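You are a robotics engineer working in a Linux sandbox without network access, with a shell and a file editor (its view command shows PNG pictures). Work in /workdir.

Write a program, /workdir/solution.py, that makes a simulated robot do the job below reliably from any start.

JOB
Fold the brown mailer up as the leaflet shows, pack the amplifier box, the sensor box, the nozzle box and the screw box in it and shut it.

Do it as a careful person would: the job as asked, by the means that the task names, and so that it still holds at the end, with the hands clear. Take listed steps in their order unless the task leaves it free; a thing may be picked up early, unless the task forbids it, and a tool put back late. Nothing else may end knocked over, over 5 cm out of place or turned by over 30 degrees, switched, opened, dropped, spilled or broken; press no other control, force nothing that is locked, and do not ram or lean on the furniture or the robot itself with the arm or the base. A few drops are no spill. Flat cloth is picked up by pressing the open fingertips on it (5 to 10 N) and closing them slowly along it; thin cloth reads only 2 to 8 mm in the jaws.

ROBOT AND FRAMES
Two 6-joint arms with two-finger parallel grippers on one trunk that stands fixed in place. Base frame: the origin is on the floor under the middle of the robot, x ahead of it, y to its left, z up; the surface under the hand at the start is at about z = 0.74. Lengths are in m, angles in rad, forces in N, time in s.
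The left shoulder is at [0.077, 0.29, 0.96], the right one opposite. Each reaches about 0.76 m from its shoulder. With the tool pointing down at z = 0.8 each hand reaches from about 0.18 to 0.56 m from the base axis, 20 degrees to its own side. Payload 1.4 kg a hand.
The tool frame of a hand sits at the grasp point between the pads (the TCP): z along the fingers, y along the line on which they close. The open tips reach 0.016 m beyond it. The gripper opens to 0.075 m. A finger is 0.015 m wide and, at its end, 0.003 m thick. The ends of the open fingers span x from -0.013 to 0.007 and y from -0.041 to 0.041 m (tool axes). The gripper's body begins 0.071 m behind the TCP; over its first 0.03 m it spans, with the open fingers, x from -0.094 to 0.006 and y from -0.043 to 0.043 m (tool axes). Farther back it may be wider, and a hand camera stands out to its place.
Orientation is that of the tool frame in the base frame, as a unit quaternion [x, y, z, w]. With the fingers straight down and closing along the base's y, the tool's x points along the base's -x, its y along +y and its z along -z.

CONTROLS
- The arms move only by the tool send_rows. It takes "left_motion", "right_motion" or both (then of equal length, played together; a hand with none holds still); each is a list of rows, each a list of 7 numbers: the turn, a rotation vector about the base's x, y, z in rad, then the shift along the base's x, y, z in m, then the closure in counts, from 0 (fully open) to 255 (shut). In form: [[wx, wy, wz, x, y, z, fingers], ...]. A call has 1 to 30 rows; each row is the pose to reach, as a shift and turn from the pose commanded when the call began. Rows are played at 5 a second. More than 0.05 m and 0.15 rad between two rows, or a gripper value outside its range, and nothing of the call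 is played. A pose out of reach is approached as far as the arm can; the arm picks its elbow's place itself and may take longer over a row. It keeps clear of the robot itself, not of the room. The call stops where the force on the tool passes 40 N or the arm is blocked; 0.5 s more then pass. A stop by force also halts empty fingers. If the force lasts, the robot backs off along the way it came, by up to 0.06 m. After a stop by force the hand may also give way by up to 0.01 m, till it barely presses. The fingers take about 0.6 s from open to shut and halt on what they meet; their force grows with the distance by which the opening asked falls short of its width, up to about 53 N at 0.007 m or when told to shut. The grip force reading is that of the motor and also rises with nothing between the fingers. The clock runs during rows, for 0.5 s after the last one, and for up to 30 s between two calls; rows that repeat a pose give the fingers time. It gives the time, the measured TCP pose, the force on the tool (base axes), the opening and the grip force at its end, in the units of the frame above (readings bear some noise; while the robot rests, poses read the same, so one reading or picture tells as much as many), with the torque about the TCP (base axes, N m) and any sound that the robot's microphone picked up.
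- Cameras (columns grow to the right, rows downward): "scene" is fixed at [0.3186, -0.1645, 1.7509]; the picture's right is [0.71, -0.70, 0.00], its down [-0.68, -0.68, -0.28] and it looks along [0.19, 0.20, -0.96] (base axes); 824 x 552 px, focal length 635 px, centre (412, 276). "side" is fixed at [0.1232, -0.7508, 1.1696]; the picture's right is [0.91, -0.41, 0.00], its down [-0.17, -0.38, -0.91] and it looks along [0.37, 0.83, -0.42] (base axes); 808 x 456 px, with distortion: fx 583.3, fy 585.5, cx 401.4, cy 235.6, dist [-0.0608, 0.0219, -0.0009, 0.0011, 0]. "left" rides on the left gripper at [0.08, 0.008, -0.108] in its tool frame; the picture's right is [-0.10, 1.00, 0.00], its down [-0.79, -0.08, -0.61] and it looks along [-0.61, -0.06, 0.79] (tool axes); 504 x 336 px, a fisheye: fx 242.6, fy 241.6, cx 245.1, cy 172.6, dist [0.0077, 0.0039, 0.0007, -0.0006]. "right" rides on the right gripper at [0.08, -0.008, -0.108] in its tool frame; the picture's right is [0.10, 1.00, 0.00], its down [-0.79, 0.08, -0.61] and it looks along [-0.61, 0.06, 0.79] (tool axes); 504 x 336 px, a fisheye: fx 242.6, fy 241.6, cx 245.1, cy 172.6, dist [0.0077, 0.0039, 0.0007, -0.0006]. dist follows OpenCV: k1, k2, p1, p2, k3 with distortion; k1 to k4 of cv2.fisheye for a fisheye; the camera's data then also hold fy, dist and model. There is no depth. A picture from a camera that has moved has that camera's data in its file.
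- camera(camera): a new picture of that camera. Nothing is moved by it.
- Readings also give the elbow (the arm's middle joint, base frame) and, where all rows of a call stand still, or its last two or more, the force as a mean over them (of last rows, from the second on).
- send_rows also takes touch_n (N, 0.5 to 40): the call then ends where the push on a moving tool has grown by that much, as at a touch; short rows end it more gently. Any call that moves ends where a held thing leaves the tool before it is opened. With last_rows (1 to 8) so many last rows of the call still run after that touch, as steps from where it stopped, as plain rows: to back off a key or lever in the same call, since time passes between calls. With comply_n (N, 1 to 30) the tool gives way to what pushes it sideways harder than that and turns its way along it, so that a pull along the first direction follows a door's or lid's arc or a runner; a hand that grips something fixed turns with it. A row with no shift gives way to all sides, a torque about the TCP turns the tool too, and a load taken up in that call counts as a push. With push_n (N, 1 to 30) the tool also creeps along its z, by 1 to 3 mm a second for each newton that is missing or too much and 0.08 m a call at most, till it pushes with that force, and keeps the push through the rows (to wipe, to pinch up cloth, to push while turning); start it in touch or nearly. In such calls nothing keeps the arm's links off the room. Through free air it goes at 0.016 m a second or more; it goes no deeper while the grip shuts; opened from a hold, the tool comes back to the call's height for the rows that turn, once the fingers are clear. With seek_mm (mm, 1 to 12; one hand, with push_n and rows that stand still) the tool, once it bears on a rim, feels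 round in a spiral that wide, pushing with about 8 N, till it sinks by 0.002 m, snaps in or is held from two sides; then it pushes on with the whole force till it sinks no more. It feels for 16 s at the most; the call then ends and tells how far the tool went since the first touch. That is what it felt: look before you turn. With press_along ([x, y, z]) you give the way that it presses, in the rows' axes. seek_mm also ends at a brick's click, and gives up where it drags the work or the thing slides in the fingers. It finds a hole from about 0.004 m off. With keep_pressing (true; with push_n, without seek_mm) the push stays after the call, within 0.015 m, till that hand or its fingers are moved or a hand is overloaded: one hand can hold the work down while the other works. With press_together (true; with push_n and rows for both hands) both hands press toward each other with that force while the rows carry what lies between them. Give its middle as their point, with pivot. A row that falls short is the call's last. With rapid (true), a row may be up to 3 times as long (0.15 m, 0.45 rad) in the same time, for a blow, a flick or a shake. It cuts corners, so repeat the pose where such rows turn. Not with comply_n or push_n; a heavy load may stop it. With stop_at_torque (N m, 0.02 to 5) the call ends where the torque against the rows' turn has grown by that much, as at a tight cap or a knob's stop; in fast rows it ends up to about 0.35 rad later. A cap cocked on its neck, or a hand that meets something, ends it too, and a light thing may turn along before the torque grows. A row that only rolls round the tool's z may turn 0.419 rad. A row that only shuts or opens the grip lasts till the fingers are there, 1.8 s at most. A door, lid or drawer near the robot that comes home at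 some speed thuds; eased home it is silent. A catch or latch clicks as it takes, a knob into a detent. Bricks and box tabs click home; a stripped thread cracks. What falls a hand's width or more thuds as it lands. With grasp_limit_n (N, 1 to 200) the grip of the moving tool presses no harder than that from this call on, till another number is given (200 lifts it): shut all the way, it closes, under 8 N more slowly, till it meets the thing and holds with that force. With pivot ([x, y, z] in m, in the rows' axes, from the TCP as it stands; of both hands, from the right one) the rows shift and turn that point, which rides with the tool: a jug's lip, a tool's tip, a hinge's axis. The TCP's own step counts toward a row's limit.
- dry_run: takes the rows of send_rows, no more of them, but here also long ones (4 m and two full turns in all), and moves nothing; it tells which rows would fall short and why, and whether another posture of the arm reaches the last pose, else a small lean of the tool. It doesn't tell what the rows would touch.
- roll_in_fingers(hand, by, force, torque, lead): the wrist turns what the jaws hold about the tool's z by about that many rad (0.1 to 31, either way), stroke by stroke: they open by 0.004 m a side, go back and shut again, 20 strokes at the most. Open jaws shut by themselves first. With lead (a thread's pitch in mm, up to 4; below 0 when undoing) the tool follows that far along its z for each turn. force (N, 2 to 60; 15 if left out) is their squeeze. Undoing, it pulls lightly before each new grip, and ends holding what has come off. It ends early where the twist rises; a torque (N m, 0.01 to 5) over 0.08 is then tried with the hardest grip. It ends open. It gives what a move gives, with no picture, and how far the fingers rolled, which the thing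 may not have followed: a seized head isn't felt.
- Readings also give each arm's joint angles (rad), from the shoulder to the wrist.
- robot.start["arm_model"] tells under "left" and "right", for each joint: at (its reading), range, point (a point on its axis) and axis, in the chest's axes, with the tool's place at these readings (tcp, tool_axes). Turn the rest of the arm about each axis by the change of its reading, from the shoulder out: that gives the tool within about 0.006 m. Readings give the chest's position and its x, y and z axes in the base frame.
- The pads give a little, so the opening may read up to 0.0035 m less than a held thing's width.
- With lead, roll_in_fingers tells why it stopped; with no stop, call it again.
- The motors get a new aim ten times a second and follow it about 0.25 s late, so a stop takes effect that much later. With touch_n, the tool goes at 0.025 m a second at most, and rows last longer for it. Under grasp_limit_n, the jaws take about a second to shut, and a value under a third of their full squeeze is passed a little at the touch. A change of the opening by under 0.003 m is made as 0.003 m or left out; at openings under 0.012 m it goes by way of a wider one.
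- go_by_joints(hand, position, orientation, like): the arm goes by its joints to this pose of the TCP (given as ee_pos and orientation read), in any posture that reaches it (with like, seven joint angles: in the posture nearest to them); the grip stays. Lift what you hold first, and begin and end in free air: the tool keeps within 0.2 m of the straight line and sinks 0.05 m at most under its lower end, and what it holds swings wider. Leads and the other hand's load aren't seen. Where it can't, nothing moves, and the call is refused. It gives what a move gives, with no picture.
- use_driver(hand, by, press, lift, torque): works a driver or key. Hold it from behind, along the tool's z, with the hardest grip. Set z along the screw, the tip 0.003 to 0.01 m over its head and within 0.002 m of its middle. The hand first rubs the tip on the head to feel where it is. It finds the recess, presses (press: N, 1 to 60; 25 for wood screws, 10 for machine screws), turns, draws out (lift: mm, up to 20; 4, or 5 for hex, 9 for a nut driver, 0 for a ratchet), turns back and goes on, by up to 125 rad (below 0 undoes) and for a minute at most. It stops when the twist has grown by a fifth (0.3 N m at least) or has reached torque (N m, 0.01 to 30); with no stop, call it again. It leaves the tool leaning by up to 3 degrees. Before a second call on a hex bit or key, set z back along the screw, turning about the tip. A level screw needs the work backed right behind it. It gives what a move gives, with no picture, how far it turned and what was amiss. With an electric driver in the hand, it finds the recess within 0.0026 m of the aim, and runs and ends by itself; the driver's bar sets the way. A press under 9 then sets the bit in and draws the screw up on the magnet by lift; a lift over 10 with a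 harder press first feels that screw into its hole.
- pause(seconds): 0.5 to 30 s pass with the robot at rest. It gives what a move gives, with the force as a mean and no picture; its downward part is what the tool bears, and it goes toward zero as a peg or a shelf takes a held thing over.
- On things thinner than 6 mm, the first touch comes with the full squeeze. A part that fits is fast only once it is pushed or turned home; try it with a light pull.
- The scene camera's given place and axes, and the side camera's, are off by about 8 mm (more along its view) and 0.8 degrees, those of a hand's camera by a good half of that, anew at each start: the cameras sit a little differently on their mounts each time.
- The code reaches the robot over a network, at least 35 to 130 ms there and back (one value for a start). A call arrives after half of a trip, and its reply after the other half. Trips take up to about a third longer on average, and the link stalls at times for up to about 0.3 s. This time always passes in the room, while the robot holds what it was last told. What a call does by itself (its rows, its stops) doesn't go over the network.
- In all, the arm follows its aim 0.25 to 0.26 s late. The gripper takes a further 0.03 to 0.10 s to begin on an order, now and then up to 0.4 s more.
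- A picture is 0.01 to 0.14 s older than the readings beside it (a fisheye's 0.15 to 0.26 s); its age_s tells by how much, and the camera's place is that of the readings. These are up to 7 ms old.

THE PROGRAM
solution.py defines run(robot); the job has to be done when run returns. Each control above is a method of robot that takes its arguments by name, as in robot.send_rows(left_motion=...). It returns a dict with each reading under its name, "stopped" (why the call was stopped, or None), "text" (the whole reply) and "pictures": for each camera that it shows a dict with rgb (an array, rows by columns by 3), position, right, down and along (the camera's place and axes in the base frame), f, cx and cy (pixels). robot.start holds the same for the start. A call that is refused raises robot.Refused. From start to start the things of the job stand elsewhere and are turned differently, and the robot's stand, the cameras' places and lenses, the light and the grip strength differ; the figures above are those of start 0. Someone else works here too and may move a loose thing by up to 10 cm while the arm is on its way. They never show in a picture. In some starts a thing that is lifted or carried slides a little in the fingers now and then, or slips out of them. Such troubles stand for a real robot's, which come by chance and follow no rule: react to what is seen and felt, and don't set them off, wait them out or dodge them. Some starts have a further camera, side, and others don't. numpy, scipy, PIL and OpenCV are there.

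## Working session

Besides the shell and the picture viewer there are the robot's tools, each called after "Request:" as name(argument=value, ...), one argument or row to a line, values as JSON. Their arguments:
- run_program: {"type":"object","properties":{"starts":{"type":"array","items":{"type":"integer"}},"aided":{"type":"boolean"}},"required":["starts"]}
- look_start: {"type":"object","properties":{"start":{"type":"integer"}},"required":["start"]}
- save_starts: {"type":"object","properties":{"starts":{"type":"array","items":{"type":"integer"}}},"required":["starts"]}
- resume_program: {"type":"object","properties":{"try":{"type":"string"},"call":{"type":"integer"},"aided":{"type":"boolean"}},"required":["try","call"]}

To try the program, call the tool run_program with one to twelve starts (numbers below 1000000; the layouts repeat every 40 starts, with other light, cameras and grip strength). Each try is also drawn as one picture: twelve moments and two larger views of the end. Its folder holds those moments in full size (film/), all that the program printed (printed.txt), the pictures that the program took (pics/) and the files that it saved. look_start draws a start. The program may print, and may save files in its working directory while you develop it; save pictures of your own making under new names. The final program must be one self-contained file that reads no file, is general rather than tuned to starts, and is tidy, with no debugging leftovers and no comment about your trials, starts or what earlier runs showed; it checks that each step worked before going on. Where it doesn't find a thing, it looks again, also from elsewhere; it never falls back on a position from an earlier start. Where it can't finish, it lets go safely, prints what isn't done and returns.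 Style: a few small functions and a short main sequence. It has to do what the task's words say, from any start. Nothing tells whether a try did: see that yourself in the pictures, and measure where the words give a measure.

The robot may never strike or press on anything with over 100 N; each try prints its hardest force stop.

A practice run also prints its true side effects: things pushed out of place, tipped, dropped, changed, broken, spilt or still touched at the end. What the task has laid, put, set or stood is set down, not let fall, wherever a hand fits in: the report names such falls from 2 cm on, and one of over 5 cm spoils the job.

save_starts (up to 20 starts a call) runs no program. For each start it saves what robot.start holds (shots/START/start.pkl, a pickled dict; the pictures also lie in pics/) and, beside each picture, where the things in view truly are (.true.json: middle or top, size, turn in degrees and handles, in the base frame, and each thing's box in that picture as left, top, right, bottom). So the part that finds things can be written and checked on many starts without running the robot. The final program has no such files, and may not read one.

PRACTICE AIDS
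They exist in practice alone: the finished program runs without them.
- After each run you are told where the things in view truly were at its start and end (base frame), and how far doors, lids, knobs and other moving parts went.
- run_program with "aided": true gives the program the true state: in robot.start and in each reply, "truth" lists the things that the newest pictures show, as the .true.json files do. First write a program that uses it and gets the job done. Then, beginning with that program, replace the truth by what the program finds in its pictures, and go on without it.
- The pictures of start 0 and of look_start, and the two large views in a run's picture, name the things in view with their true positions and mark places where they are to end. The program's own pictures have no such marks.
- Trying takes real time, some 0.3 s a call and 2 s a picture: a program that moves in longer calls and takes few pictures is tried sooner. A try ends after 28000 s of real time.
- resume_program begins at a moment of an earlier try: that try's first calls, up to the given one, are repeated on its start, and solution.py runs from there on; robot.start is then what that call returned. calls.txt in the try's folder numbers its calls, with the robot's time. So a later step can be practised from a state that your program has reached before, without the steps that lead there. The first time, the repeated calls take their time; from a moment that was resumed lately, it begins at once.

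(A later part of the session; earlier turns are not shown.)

View /workdir/v/a.png

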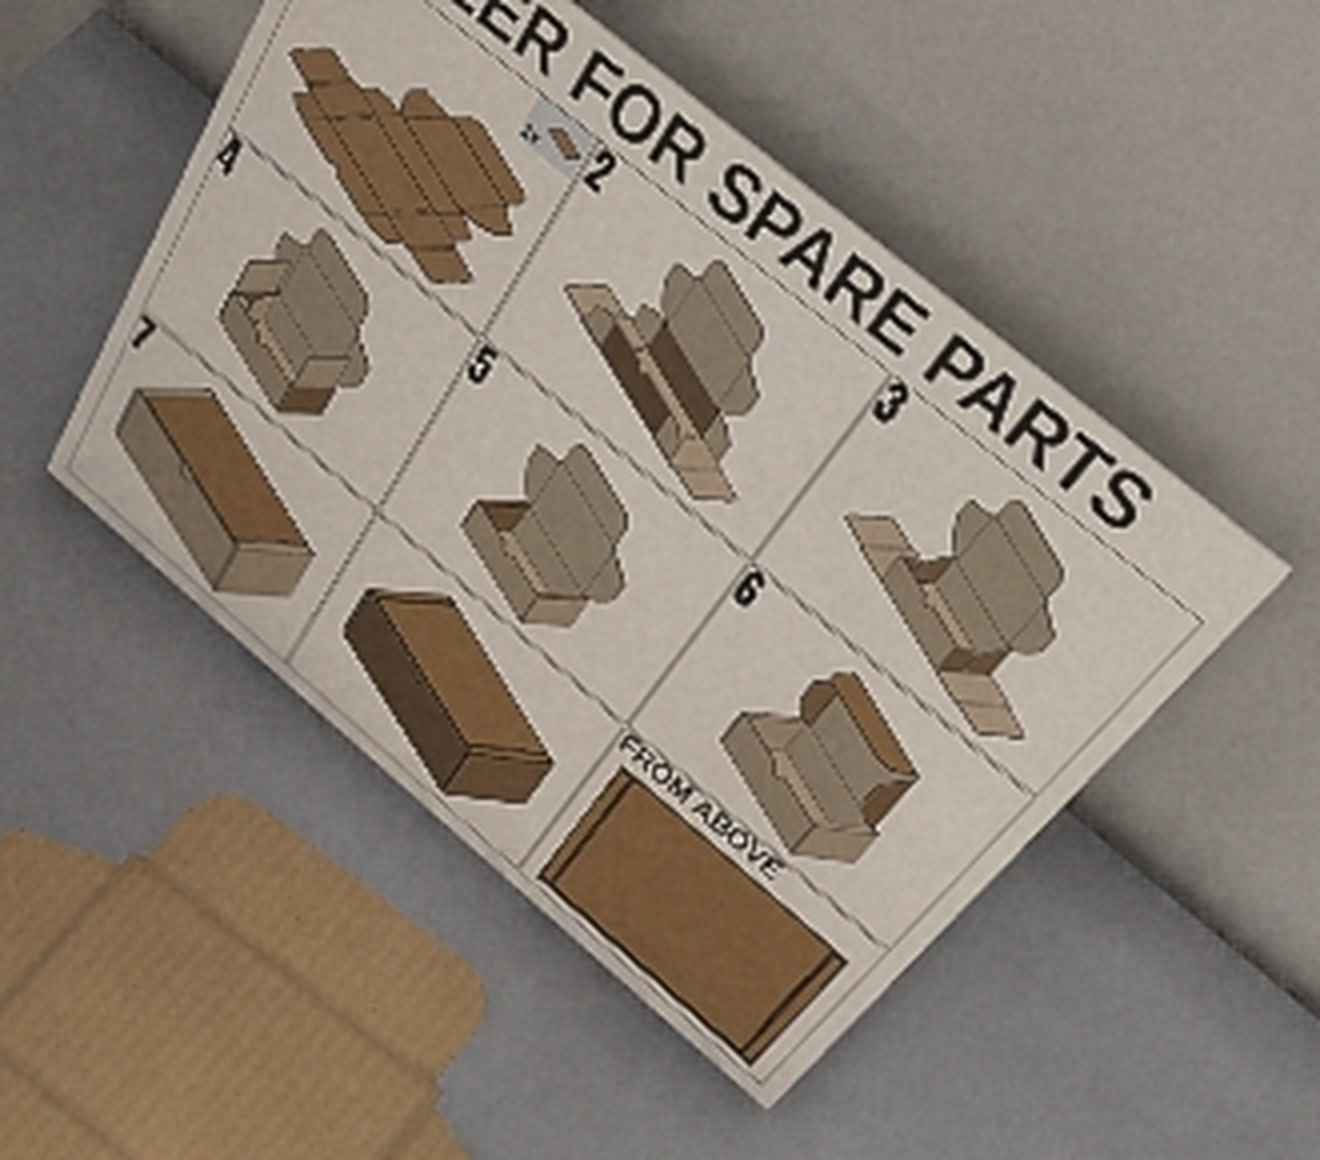

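View /workdir/v/c.png

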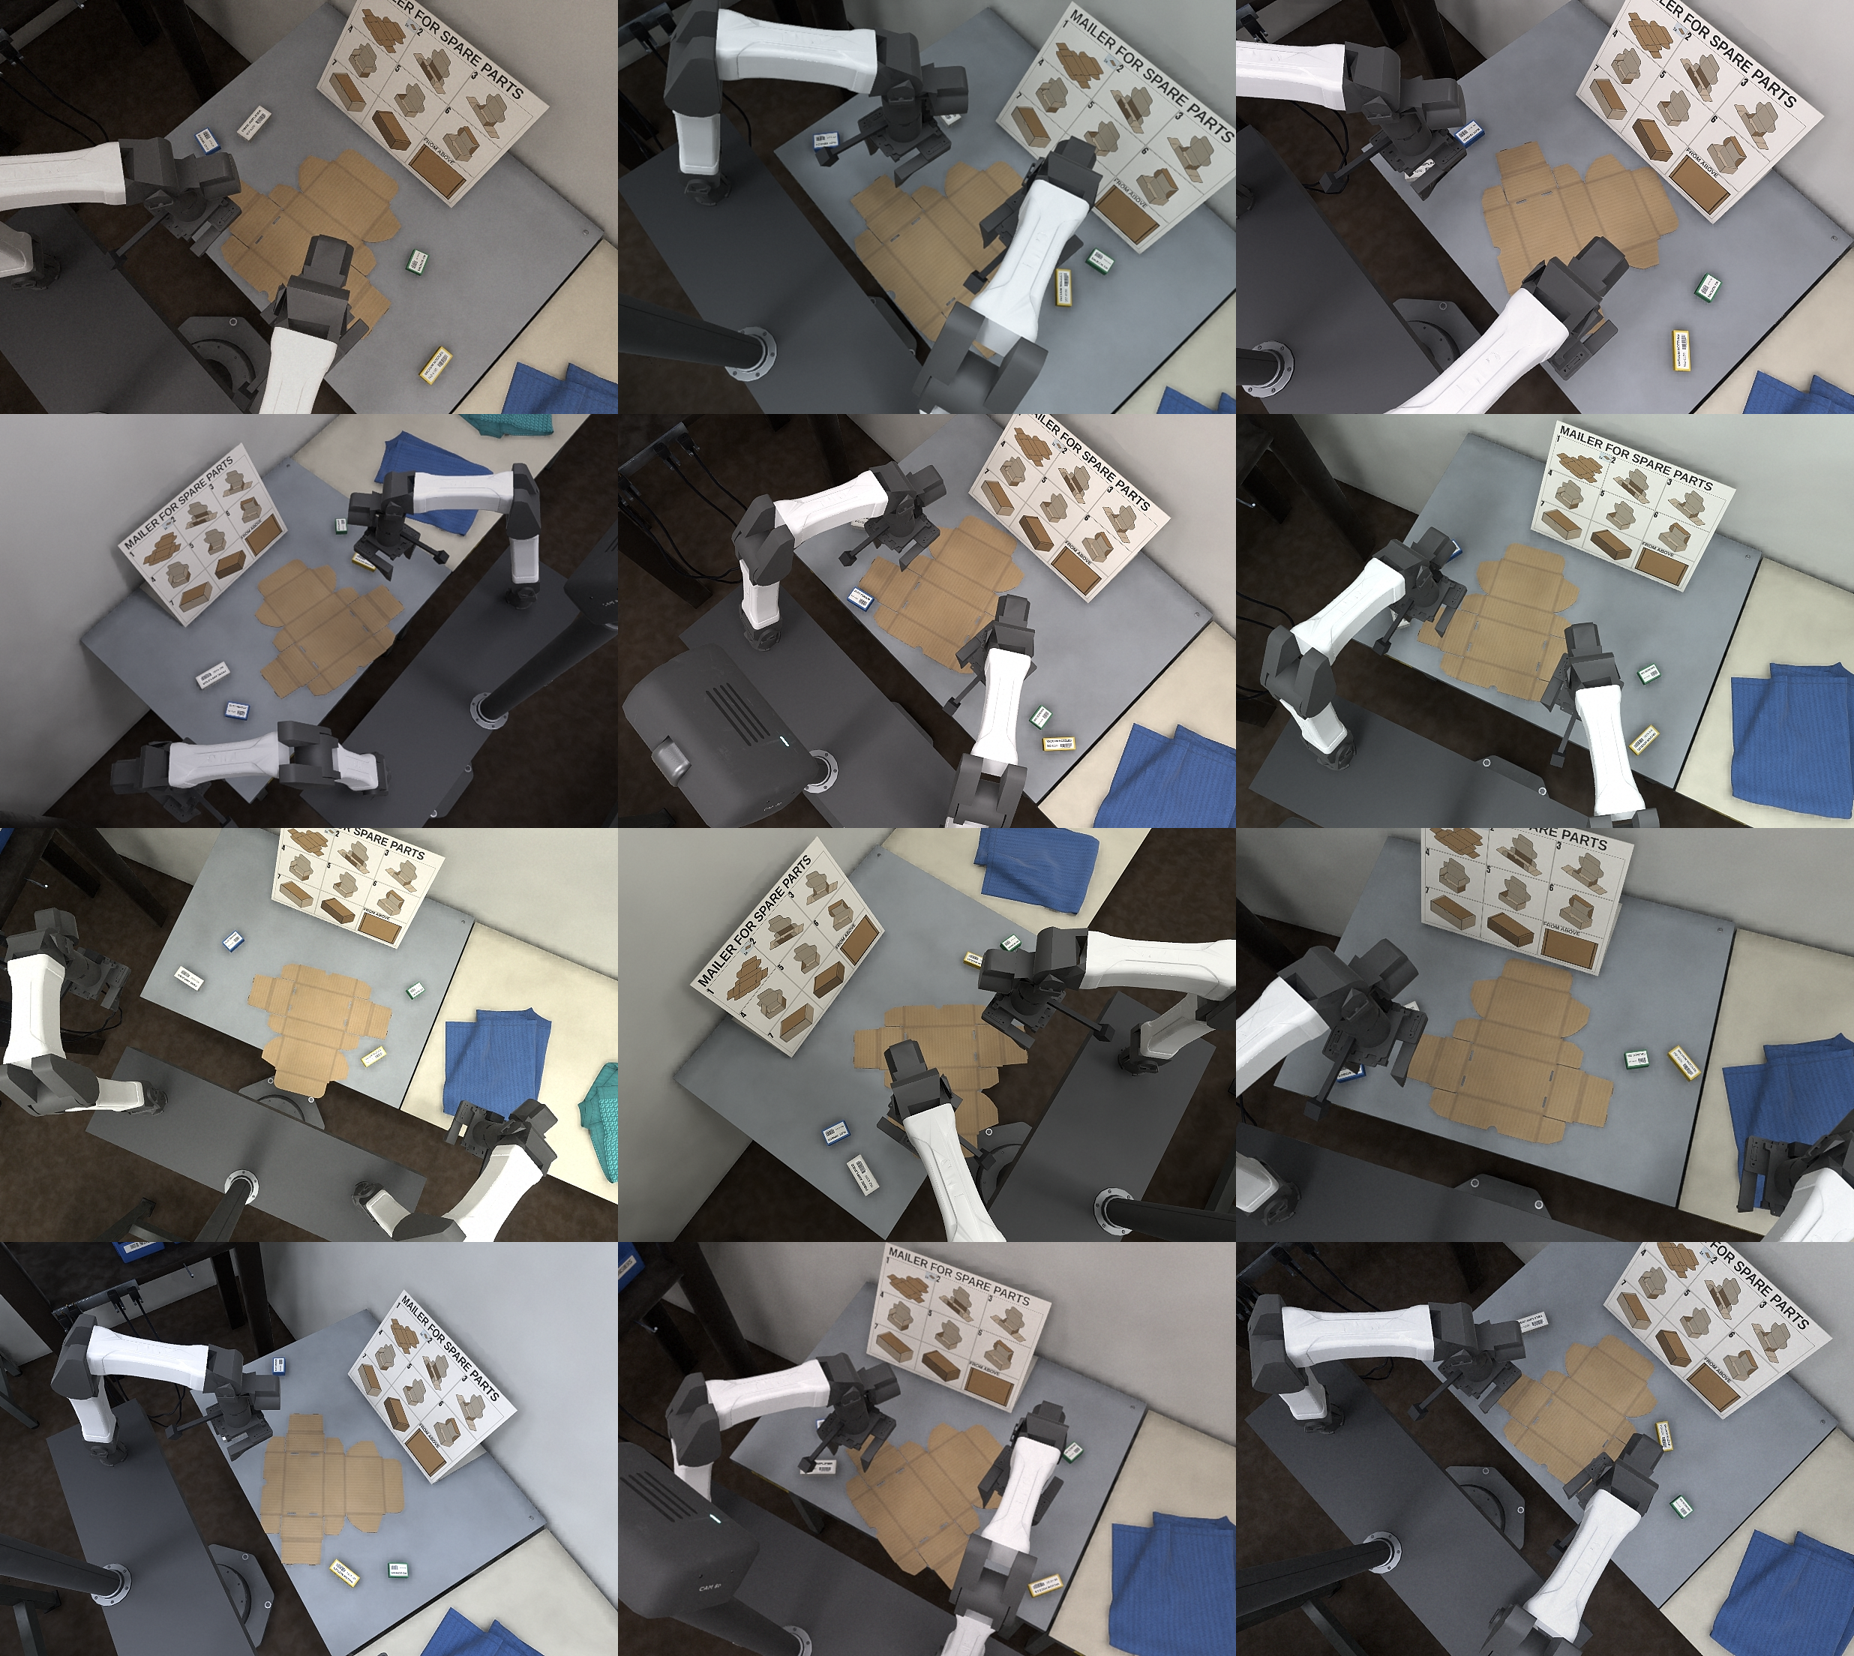

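```bash
cd /workdir; cat > /workdir/geo.py <<'E'
import numpy as np, cv2, json, pickle
def project(p, X):
    X=np.asarray(X,float); d=X-np.asarray(p['position'])
    x=d@np.asarray(p['right']); y=d@np.asarray(p['down']); z=d@np.asarray(p['along'])
    f=p['f']; fy=p.get('fy',f); m=p.get('model')
    if m=='fisheye':
        r=np.hypot(x,y)+1e-12; th=np.arctan2(r,z); k=p['dist']; t2=th*th
        s=th*(1+t2*(k[0]+t2*(k[1]+t2*(k[2]+t2*k[3]))))/r
        a,b=x*s,y*s
    else:
        a,b=x/z,y/z
        if 'dist' in p:
            k1,k2,p1,p2,k3=p['dist']; r2=a*a+b*b; s=1+r2*(k1+r2*(k2+r2*k3))
            a,b=a*s+2*p1*a*b+p2*(r2+2*a*a), b*s+p1*(r2+2*b*b)+2*p2*a*b
    return np.stack([p['cx']+f*a,p['cy']+fy*b],-1)
def truth(i):
    T={}
    for c in ['scene','side','left','right']:
        try: d=json.load(open(f'/workdir/shots/{i}/pics/000_{c}.true.json'))
        except Exception: continue
        for t in d['things']: T[t['name']]=t
    return T
def start(i): return pickle.load(open(f'/workdir/shots/{i}/start.pkl','rb'))
E
python3 -c "
from geo import *
import collections
# hinge geometry in the blank frame: u = toward lid, v = left
G=collections.defaultdict(list)
for i in range(30):
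    T=truth(i); b=T['brown mailer']; c=np.array(b['centre']); a=np.radians(b['yaw']+90)
    R=np.array([[np.cos(a),np.sin(a),0],[-np.sin(a),np.cos(a),0],[0,0,1]])
    for n,t in T.items():
        if 'pivot' in t:
            G[n].append(np.r_[R@(np.array(t['centre'])-c),R@(np.array(t['pivot'])-c),R@np.array(t['axis']),t['now'],t['shut_open'], R@(np.array(t['handles'][0])-c) if 'handles' in t else [0,0,0]])
np.set_printoptions(precision=4,suppress=True,linewidth=200)
for n in sorted(G): print(n[13:].ljust(18),len(G[n]),np.mean(G[n],0))
for i in range(30):
    s=start(i); print(i,s['pictures']['scene']['position'],s['pictures']['scene']['f'],s['pictures']['scene']['rgb'].shape,s['pictures']['side']['position'] if 'side' in s['pictures'] else None,s['left_ee_pos'],s['right_ee_pos'],s['chest position'])
"
python3 -c "
from geo import *
from PIL import Image
out=[]
for i in [3,6,9,8]:
    T=truth(i); b=T['brown mailer']; c=np.array(b['centre']); a=np.radians(b['yaw']+90)
    p=start(i)['pictures']['scene']
    u,v=np.meshgrid(np.linspace(.32,-.16,960),np.linspace(.25,-.25,1000),indexing='ij')
    X=np.stack([c[0]+u*np.cos(a)-v*np.sin(a),c[1]+u*np.sin(a)+v*np.cos(a),0*u+.743],-1)
    m=project(p,X).astype(np.float32)
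    out.append(cv2.remap(p['rgb'],m[...,0],m[...,1],cv2.INTER_CUBIC))
Image.fromarray(np.vstack([np.hstack(out[:2]),np.hstack(out[2:])])).save('v/a.png')
ims=[Image.open(f'shots/{i}/pics/000_scene.png') for i in range(12,30)]
W=Image.new('RGB',(4*494,5*331))
for i,m in enumerate(ims): W.paste(m.resize((494,331)),((i%4)*494,(i//4)*331))
W.save('v/c.png')
"
```

```text
back wall          14 [ 0.0832 -0.0002  0.      0.0539  0.0001  0.     -0.0024 -0.9993  0.      0.     90.      0.      0.      0.      0.    ]
front wall         21 [-0.0827  0.0002  0.     -0.054  -0.      0.      0.0023  1.      0.      0.     90.      0.      0.      0.      0.    ]
left back ear      20 [ 0.0816  0.1136  0.      0.0838  0.0899  0.      1.     -0.0007  0.      0.     90.      0.      0.0778  0.1319  0.    ]
left front ear     25 [-0.0816  0.1136  0.     -0.0836  0.0899  0.      0.9997 -0.0014  0.      0.     90.      0.     -0.0777  0.1319  0.    ]
left inner wall    27 [ 0.0002  0.1867  0.      0.0001  0.1581  0.      0.9997 -0.0011  0.      0.     90.      0.      0.0002  0.2073  0.    ]
left lid wing      9 [ 0.165   0.1028  0.      0.1628  0.0817  0.      1.0004 -0.0017  0.      0.     90.      0.      0.1763  0.1225  0.    ]
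left outer wall    25 [ 0.      0.1225  0.      0.0001  0.0932  0.      0.9996 -0.0006  0.      0.     90.      0.      0.      0.      0.    ]
left wall top      27 [-0.      0.1549  0.      0.0001  0.1513  0.      0.9998 -0.0005  0.      0.     90.      0.      0.      0.      0.    ]
lid                6 [ 0.1645 -0.0004  0.      0.1122 -0.0004  0.     -0.0025 -0.9999  0.      0.     90.      0.      0.      0.      0.    ]
right back ear     13 [ 0.0815 -0.1136  0.      0.0838 -0.09    0.     -0.9996  0.0026  0.      0.     90.      0.      0.0777 -0.132   0.    ]
right front ear    21 [-0.0816 -0.1137  0.     -0.0838 -0.0899  0.     -0.9997  0.0015  0.      0.     90.      0.     -0.0779 -0.1318  0.    ]
right inner wall   21 [ 0.     -0.1865  0.      0.     -0.1581  0.     -0.9999  0.0007  0.      0.     90.      0.      0.0001 -0.2075  0.    ]
right lid wing     7 [ 0.165  -0.1032  0.      0.1629 -0.0819  0.     -1.0003  0.0013  0.      0.     90.      0.      0.1759 -0.1231  0.    ]
right outer wall   21 [ 0.0001 -0.1226  0.      0.     -0.0934  0.     -0.9995  0.0011  0.      0.     90.      0.      0.      0.      0.    ]
right wall top     22 [-0.0001 -0.155   0.      0.     -0.1513  0.     -0.9997  0.0014  0.      0.     90.      0.      0.      0.      0.    ]
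tuck flap          2 [ 0.2424  0.0008  0.      0.2169  0.0006  0.      0.0023 -1.0004  0.      0.     90.      0.      0.2596  0.0006  0.    ]
0 [ 0.3186 -0.1645  1.7509] 635.2 (552, 824, 3) [ 0.1232 -0.7508  1.1696] [0.3033, 0.1366, 0.9513] [0.3076, -0.1278, 0.9877] [0.0, 0.0, 0.96]
1 [ 0.1364 -0.229   1.7124] 654.4 (552, 824, 3) [ 0.1047 -1.1366  1.1704] [0.3202, 0.0912, 0.953] [0.3616, -0.1594, 0.9529] [-0.0, -0.0, 0.9599]
2 [ 0.28   -0.334   1.7097] 649.1 (552, 824, 3) [0.2506 0.6563 1.1058] [0.327, 0.078, 0.9522] [0.3133, -0.2762, 0.9512] [-0.0, 0.0, 0.9599]
3 [0.0653 0.5024 2.0699] 692.3 (552, 824, 3) [-0.1206  0.8314  1.1866] [0.2886, 0.5674, 0.9554] [0.3193, -0.0981, 0.9795] [0.0, -0.0001, 0.9598]
4 [ 0.1011 -0.1666  2.1029] 758.3 (552, 824, 3) [ 0.2252 -0.8183  1.0772] [0.3706, 0.2204, 0.9526] [0.3157, -0.1046, 0.9522] [0.0, 0.0001, 0.96]
5 [ 0.1421 -0.1254  2.068 ] 758.3 (552, 824, 3) [0.0672 0.7448 1.2491] [0.3632, 0.2448, 0.9532] [0.3146, -0.1092, 0.981] [0.0, -0.0, 0.9599]
6 [ 0.279  -0.0287  1.8536] 495.2 (552, 824, 3) [ 0.7678 -0.848   1.2006] [0.2485, 0.4828, 0.9863] [0.2762, -0.4431, 0.9515] [0.0, 0.0, 0.9599]
7 [0.3135 0.1509 1.7655] 569.8 (552, 824, 3) [ 0.3313 -0.9881  1.0605] [0.3288, 0.0724, 0.9544] [0.2817, -0.1796, 1.0031] [0.0002, -0.0, 0.9599]
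8 [ 0.1703 -0.1525  1.8268] 718.9 (552, 824, 3) [-0.0271  0.7591  1.1625] [0.293, 0.1585, 1.0192] [0.2631, -0.4598, 0.9924] [-0.0, 0.0001, 0.9601]
9 [ 0.2865 -0.31    1.7801] 542.6 (552, 824, 3) [ 0.2332 -0.8927  1.0885] [0.3093, 0.1258, 0.9525] [0.2747, -0.4474, 1.0158] [0.0, 0.0001, 0.9601]
10 [-0.0314 -0.2963  2.0245] 758.3 (552, 824, 3) [ 0.0032 -1.1906  1.1401] [0.3228, 0.0835, 0.9542] [0.3506, -0.2475, 0.9916] [-0.0001, 0.0002, 0.9601]
11 [ 0.2809 -0.1714  1.7719] 562.8 (552, 824, 3) [-0.0096 -0.8301  1.1183] [0.3199, 0.0902, 0.953] [0.322, -0.2296, 0.9521] [-0.0001, -0.0, 0.9602]
12 [0.284  0.0164 1.8265] 656.7 (552, 824, 3) [ 0.3143 -0.8568  1.2524] [0.2842, 0.4352, 1.0116] [0.3544, -0.2575, 0.9843] [0.0001, 0.0001, 0.9599]
13 [ 0.2539 -0.2457  1.7264] 603.6 (552, 824, 3) [ 0.1815 -0.8146  1.2078] [0.2656, 0.0585, 0.9862] [0.3441, -0.1985, 0.9779] [0.0, 0.0001, 0.96]
14 [ 0.2106 -0.2112  1.7531] 488.7 (552, 824, 3) [-0.0073  0.7282  1.1906] [0.3268, 0.2216, 0.952] [0.2935, -0.412, 0.9499] [-0.0001, -0.0, 0.9599]
15 [ 0.1256 -0.1557  1.698 ] 758.3 (552, 824, 3) [ 0.249  -0.7813  1.0708] [0.3499, 0.1828, 0.9522] [0.307, -0.1194, 0.9523] [-0.0, -0.0001, 0.9602]
16 [ 0.2352 -0.2421  1.7585] 668.6 (552, 824, 3) [0.2415 0.6914 1.2354] [0.3175, 0.1037, 0.9509] [0.2522, -0.475, 0.9921] [-0.0, -0.0001, 0.9598]
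17 [0.2947 0.0477 1.788 ] 652.2 (552, 824, 3) [0.2895 0.7859 1.2072] [0.3098, 0.122, 0.9529] [0.2719, -0.451, 0.977] [0.0001, 0.0, 0.9601]
18 [ 0.2566 -0.2891  1.6823] 494.7 (552, 824, 3) [0.1837 0.7368 1.1777] [0.2577, 0.0883, 0.9974] [0.3406, -0.2004, 0.9757] [-0.0001, -0.0001, 0.9599]
19 [ 0.2265 -0.28    1.7146] 528.3 (552, 824, 3) [0.1437 0.8399 1.1365] [0.2969, 0.1526, 1.0043] [0.3172, -0.1155, 0.988] [0.0001, 0.0003, 0.96]
20 [ 0.0894 -0.1441  2.0893] 758.3 (552, 824, 3) [-0.115  -1.0258  1.2234] [0.2766, 0.4442, 0.9732] [0.2778, -0.1851, 1.0097] [0.0001, -0.0, 0.9599]
21 [ 0.2421 -0.374   1.6968] 510.8 (552, 824, 3) [ 0.0751 -0.8389  1.1178] [0.266, 0.0583, 0.9925] [0.3568, -0.2927, 0.952] [0.0, 0.0, 0.96]
22 [ 0.2299 -0.0741  1.7285] 549.7 (552, 824, 3) [ 0.2021 -0.7798  1.1302] [0.3091, 0.1255, 0.9526] [0.3583, -0.1646, 0.9526] [0.0, 0.0001, 0.9601]
23 [-0.0079  0.0622  2.1482] 758.3 (552, 824, 3) [-0.2727  1.1312  1.2749] [0.2619, 0.5874, 0.9538] [0.2941, -0.4065, 0.9492] [0.0, -0.0001, 0.9601]
24 [ 0.088  -0.1276  1.7666] 758.3 (552, 824, 3) [0.1195 0.7245 1.272 ] [0.3367, 0.2052, 0.9751] [0.2725, -0.449, 0.9934] [0.0002, 0.0001, 0.9599]
25 [ 0.1686 -0.0759  1.7152] 655.0 (552, 824, 3) [ 0.1463 -0.7075  1.1777] [0.3367, 0.2047, 0.952] [0.2623, -0.0844, 0.9971] [0.0002, 0.0002, 0.96]
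26 [ 0.0672 -0.082   1.7849] 625.3 (552, 824, 3) [-0.1394 -1.1373  1.0962] [0.2557, 0.475, 1.019] [0.2705, -0.4485, 0.9698] [-0.0001, 0.0, 0.9601]
27 [ 0.6596 -0.1452  1.6576] 637.9 (552, 824, 3) [0.2739 0.8089 1.0558] [0.366, 0.2094, 0.9523] [0.3247, -0.0855, 0.9523] [-0.0001, 0.0001, 0.9599]
28 [0.2375 0.0758 1.7418] 525.0 (552, 824, 3) [0.1046 0.79   1.0702] [0.3195, 0.1013, 0.9523] [0.2515, -0.1059, 1.0227] [-0.0, -0.0, 0.9599]
29 [0.0755 0.0228 1.6958] 654.5 (552, 824, 3) [ 0.1104 -0.8874  1.1405] [0.2694, 0.0397, 0.9892] [0.3407, -0.256, 0.9536] [0.0001, 0.0, 0.9601]
```

View /workdir/v/a.png

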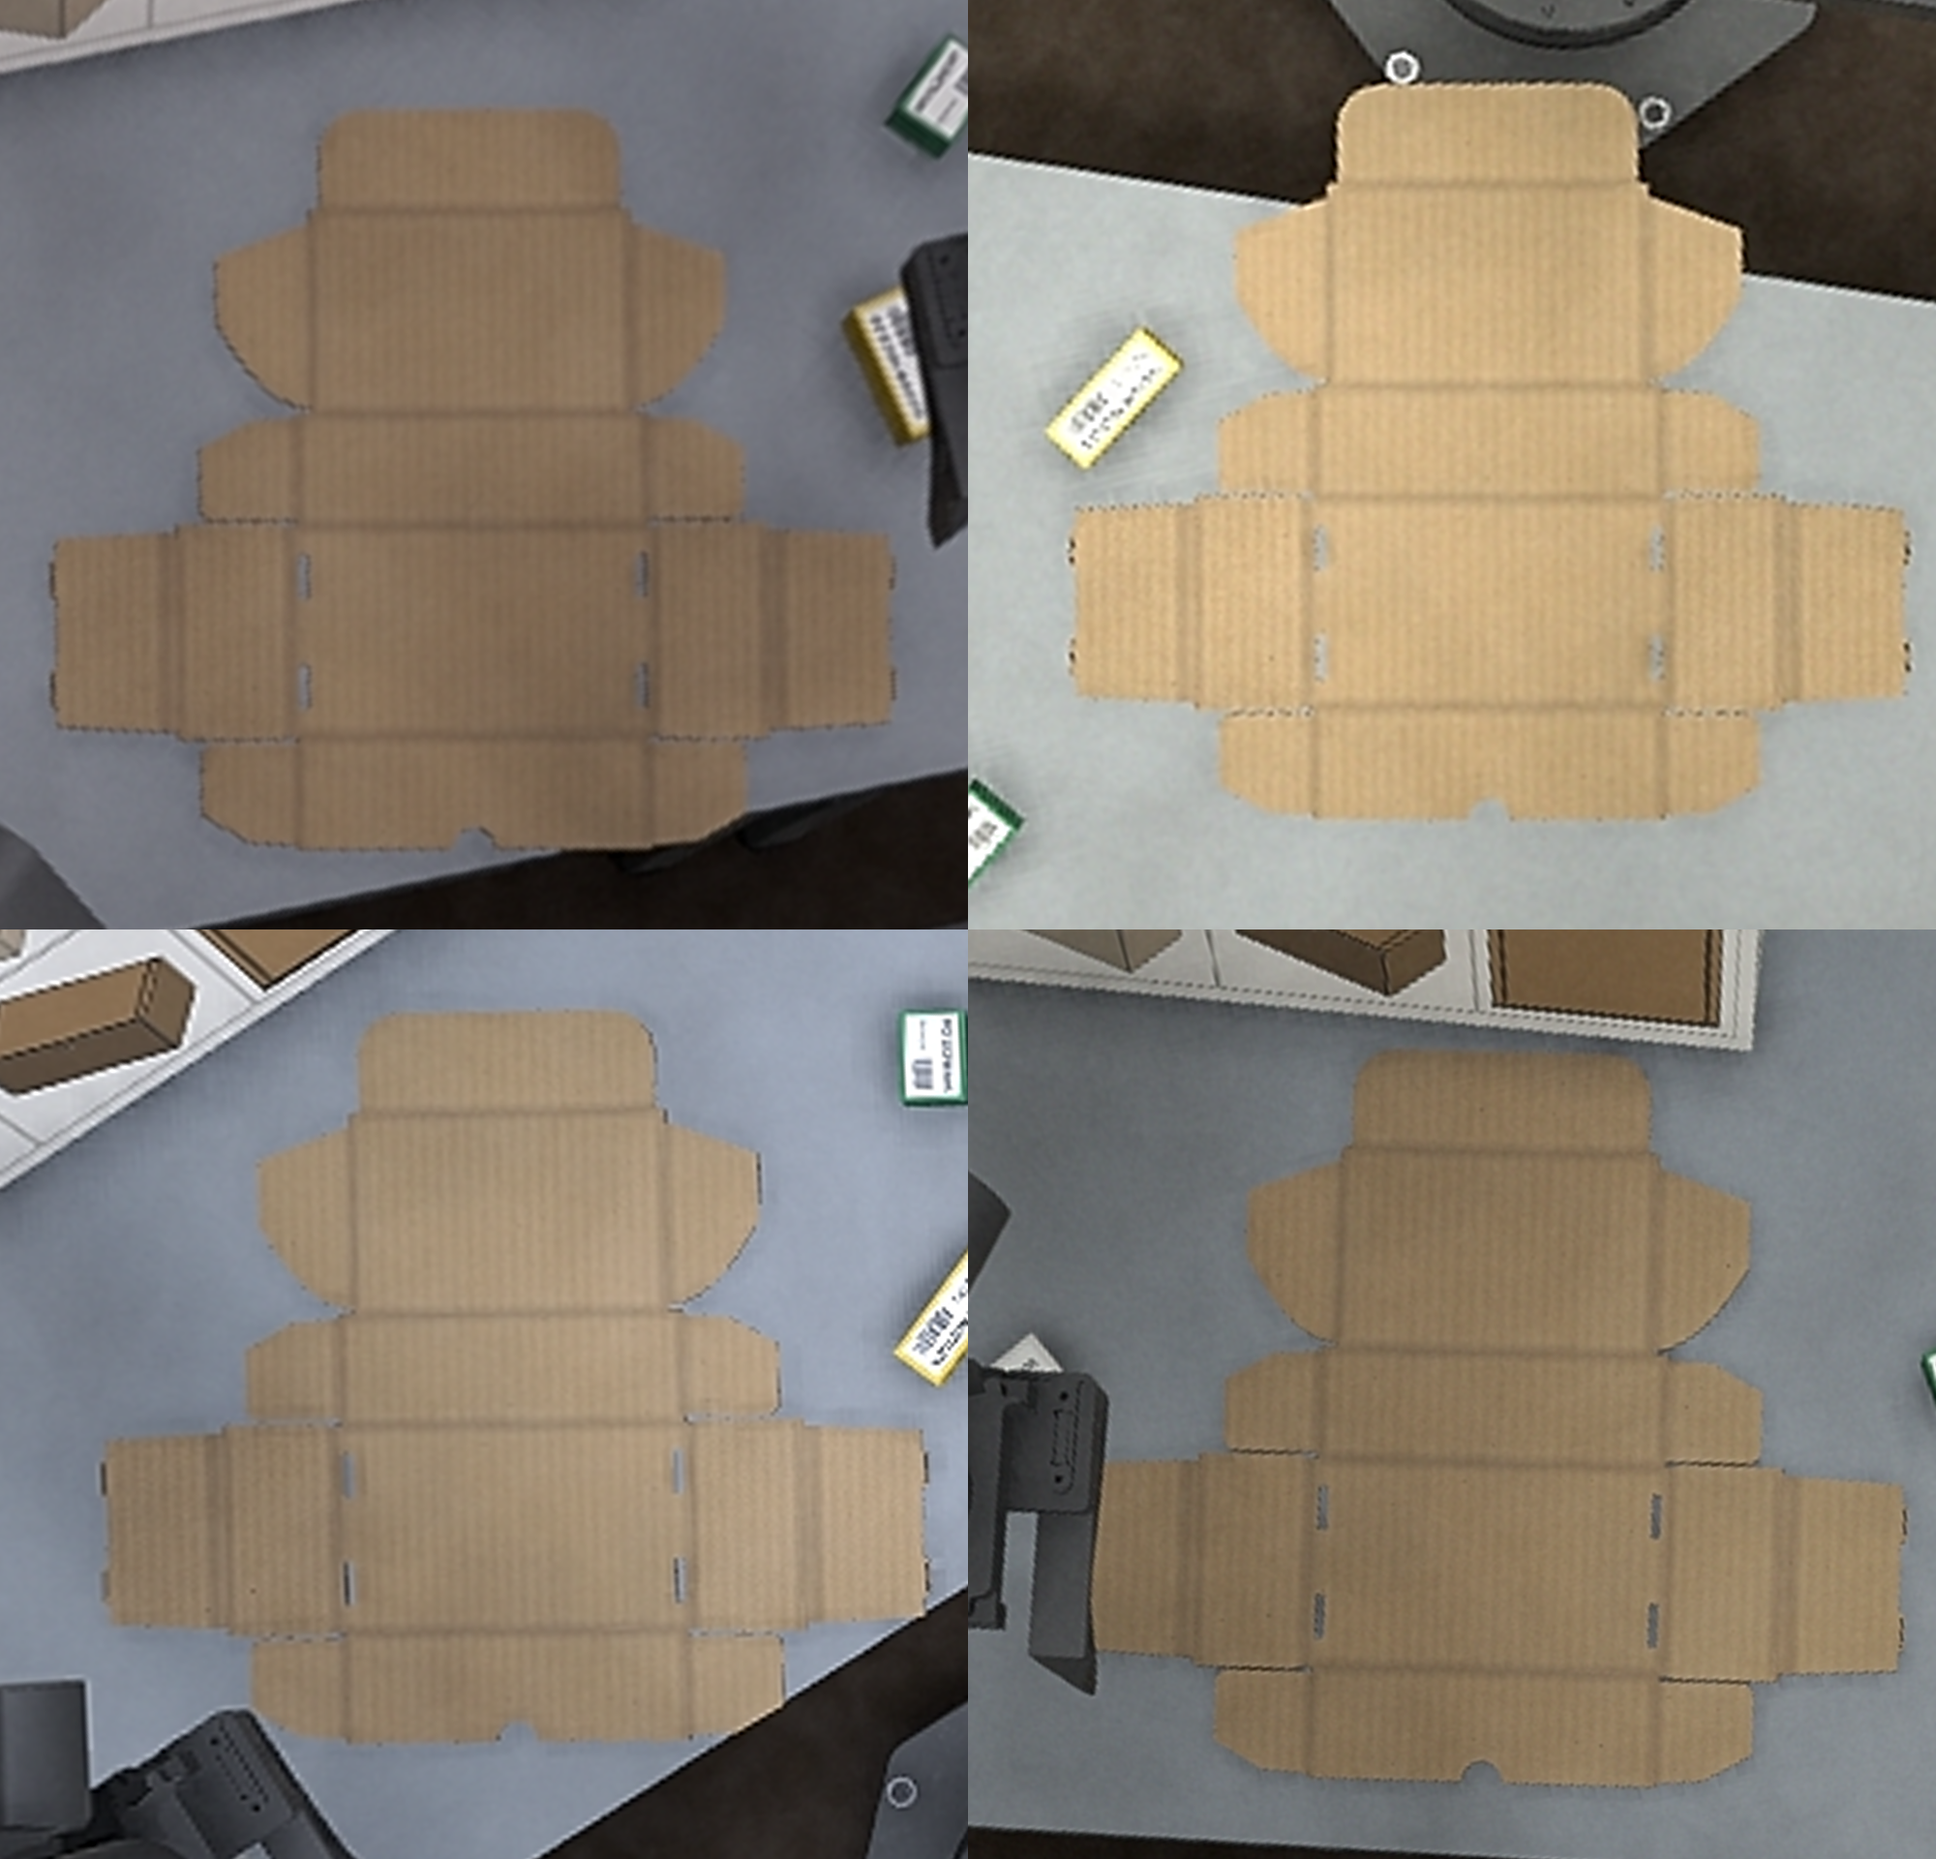

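View /workdir/v/c.png

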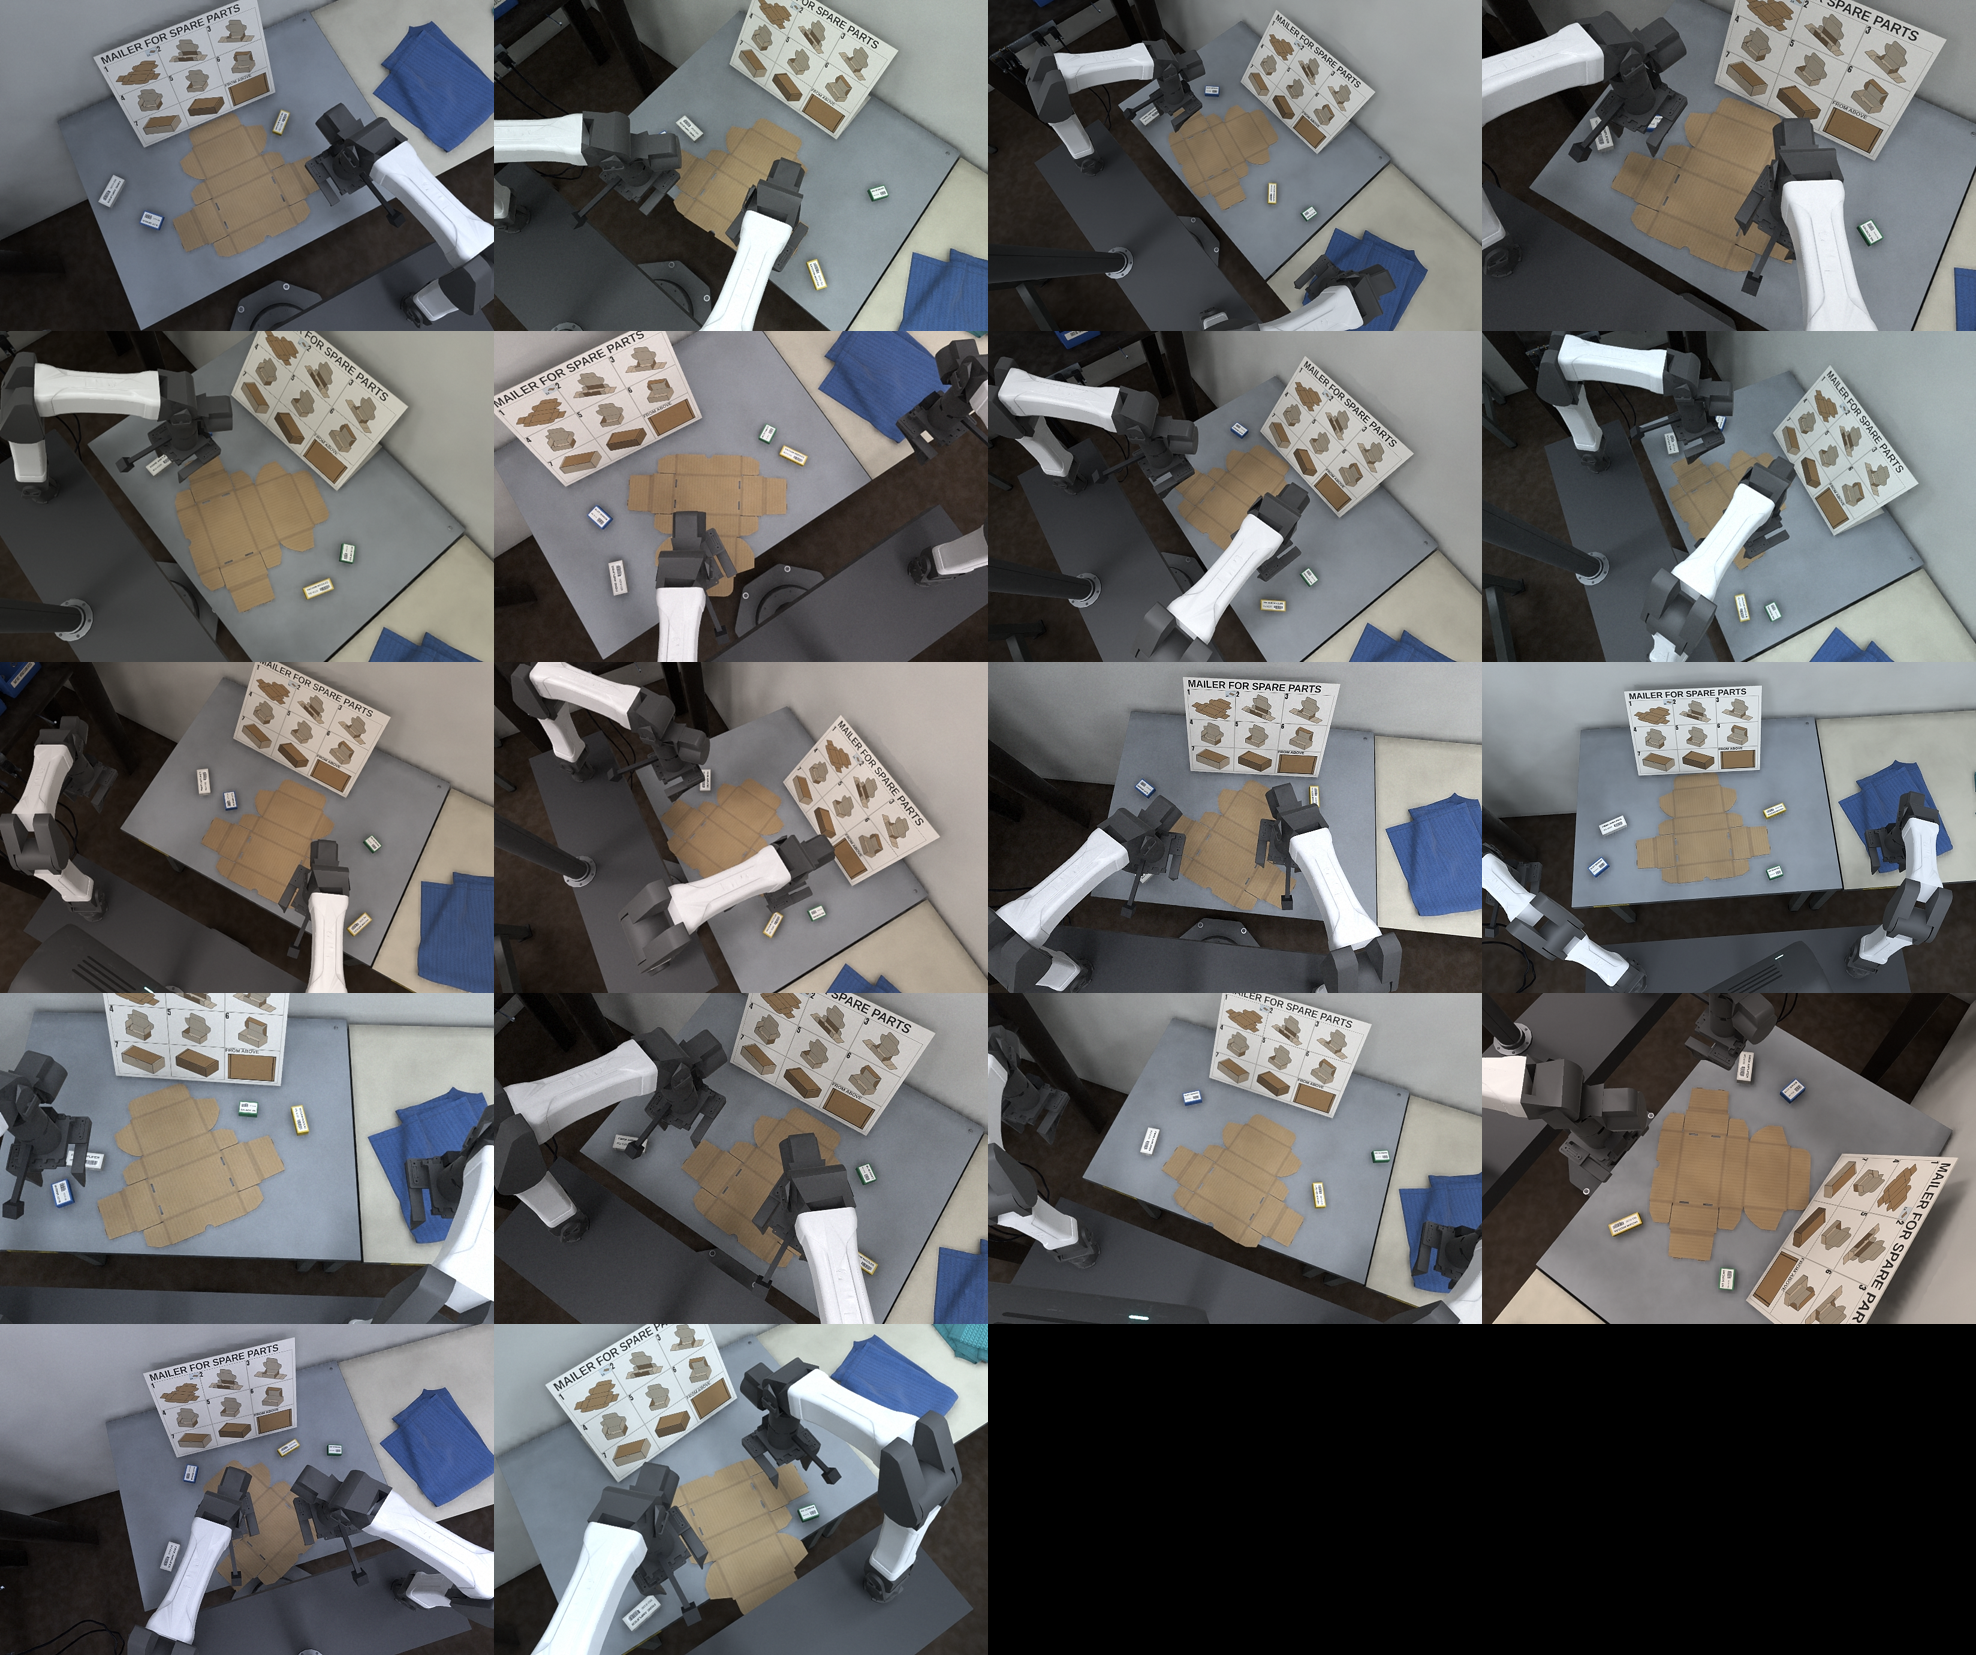

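```bash
cd /workdir
cat > solution.py <<'E'
import numpy as np, time, os
from scipy.spatial.transform import Rotation as Rot
def run(robot):
    print([a for a in dir(robot) if not a.startswith('_')])
    t=time.time()
    r=robot.send_rows(left_motion=[[0,0,0,0,0.02*i,0,0] for i in range(1,5)])
    print(time.time()-t, list(r.keys()), list(r['pictures'].keys())); print(r['text'])
    t=time.time()
    r=robot.dry_run(left_motion=[[0,0,0,0.5,0,0,0]])
    print(time.time()-t, r)
    # hands look at each other
    def q(z,x):
        z=np.array(z,float); z/=np.linalg.norm(z); x=np.array(x,float); x-=z*(x@z); x/=np.linalg.norm(x)
        return Rot.from_matrix(np.c_[x,np.cross(z,x),z]).as_quat().tolist()
    t=time.time()
    r=robot.go_by_joints(hand='left',position=[0.40,0.20,0.90],orientation=q([0.3,-1,-0.3],[0,0,1]))
    print(time.time()-t); print(r['text'])
    r=robot.go_by_joints(hand='right',position=[0.42,-0.02,0.82],orientation=q([0,0,-1],[-1,0,0]))
    print(r['text'])
    for c in ['left','right','side','scene']:
        t=time.time(); r=robot.camera(camera=c); print(time.time()-t, list(r.keys()))
    print(r['text'])
    print(r.get('truth'))
    r=robot.send_rows(right_motion=[[0,0,0,0,0,0,255]]*2)
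    print(r['text'])
    for c in ['left','right','side']:
        robot.camera(camera=c)
    r=robot.go_by_joints(hand='right',position=[0.42,-0.02,0.82],orientation=q([0,0,-1],[0,-1,0]))
    for c in ['left','right','side']:
        robot.camera(camera=c)
E
```

```text
(no output)
```

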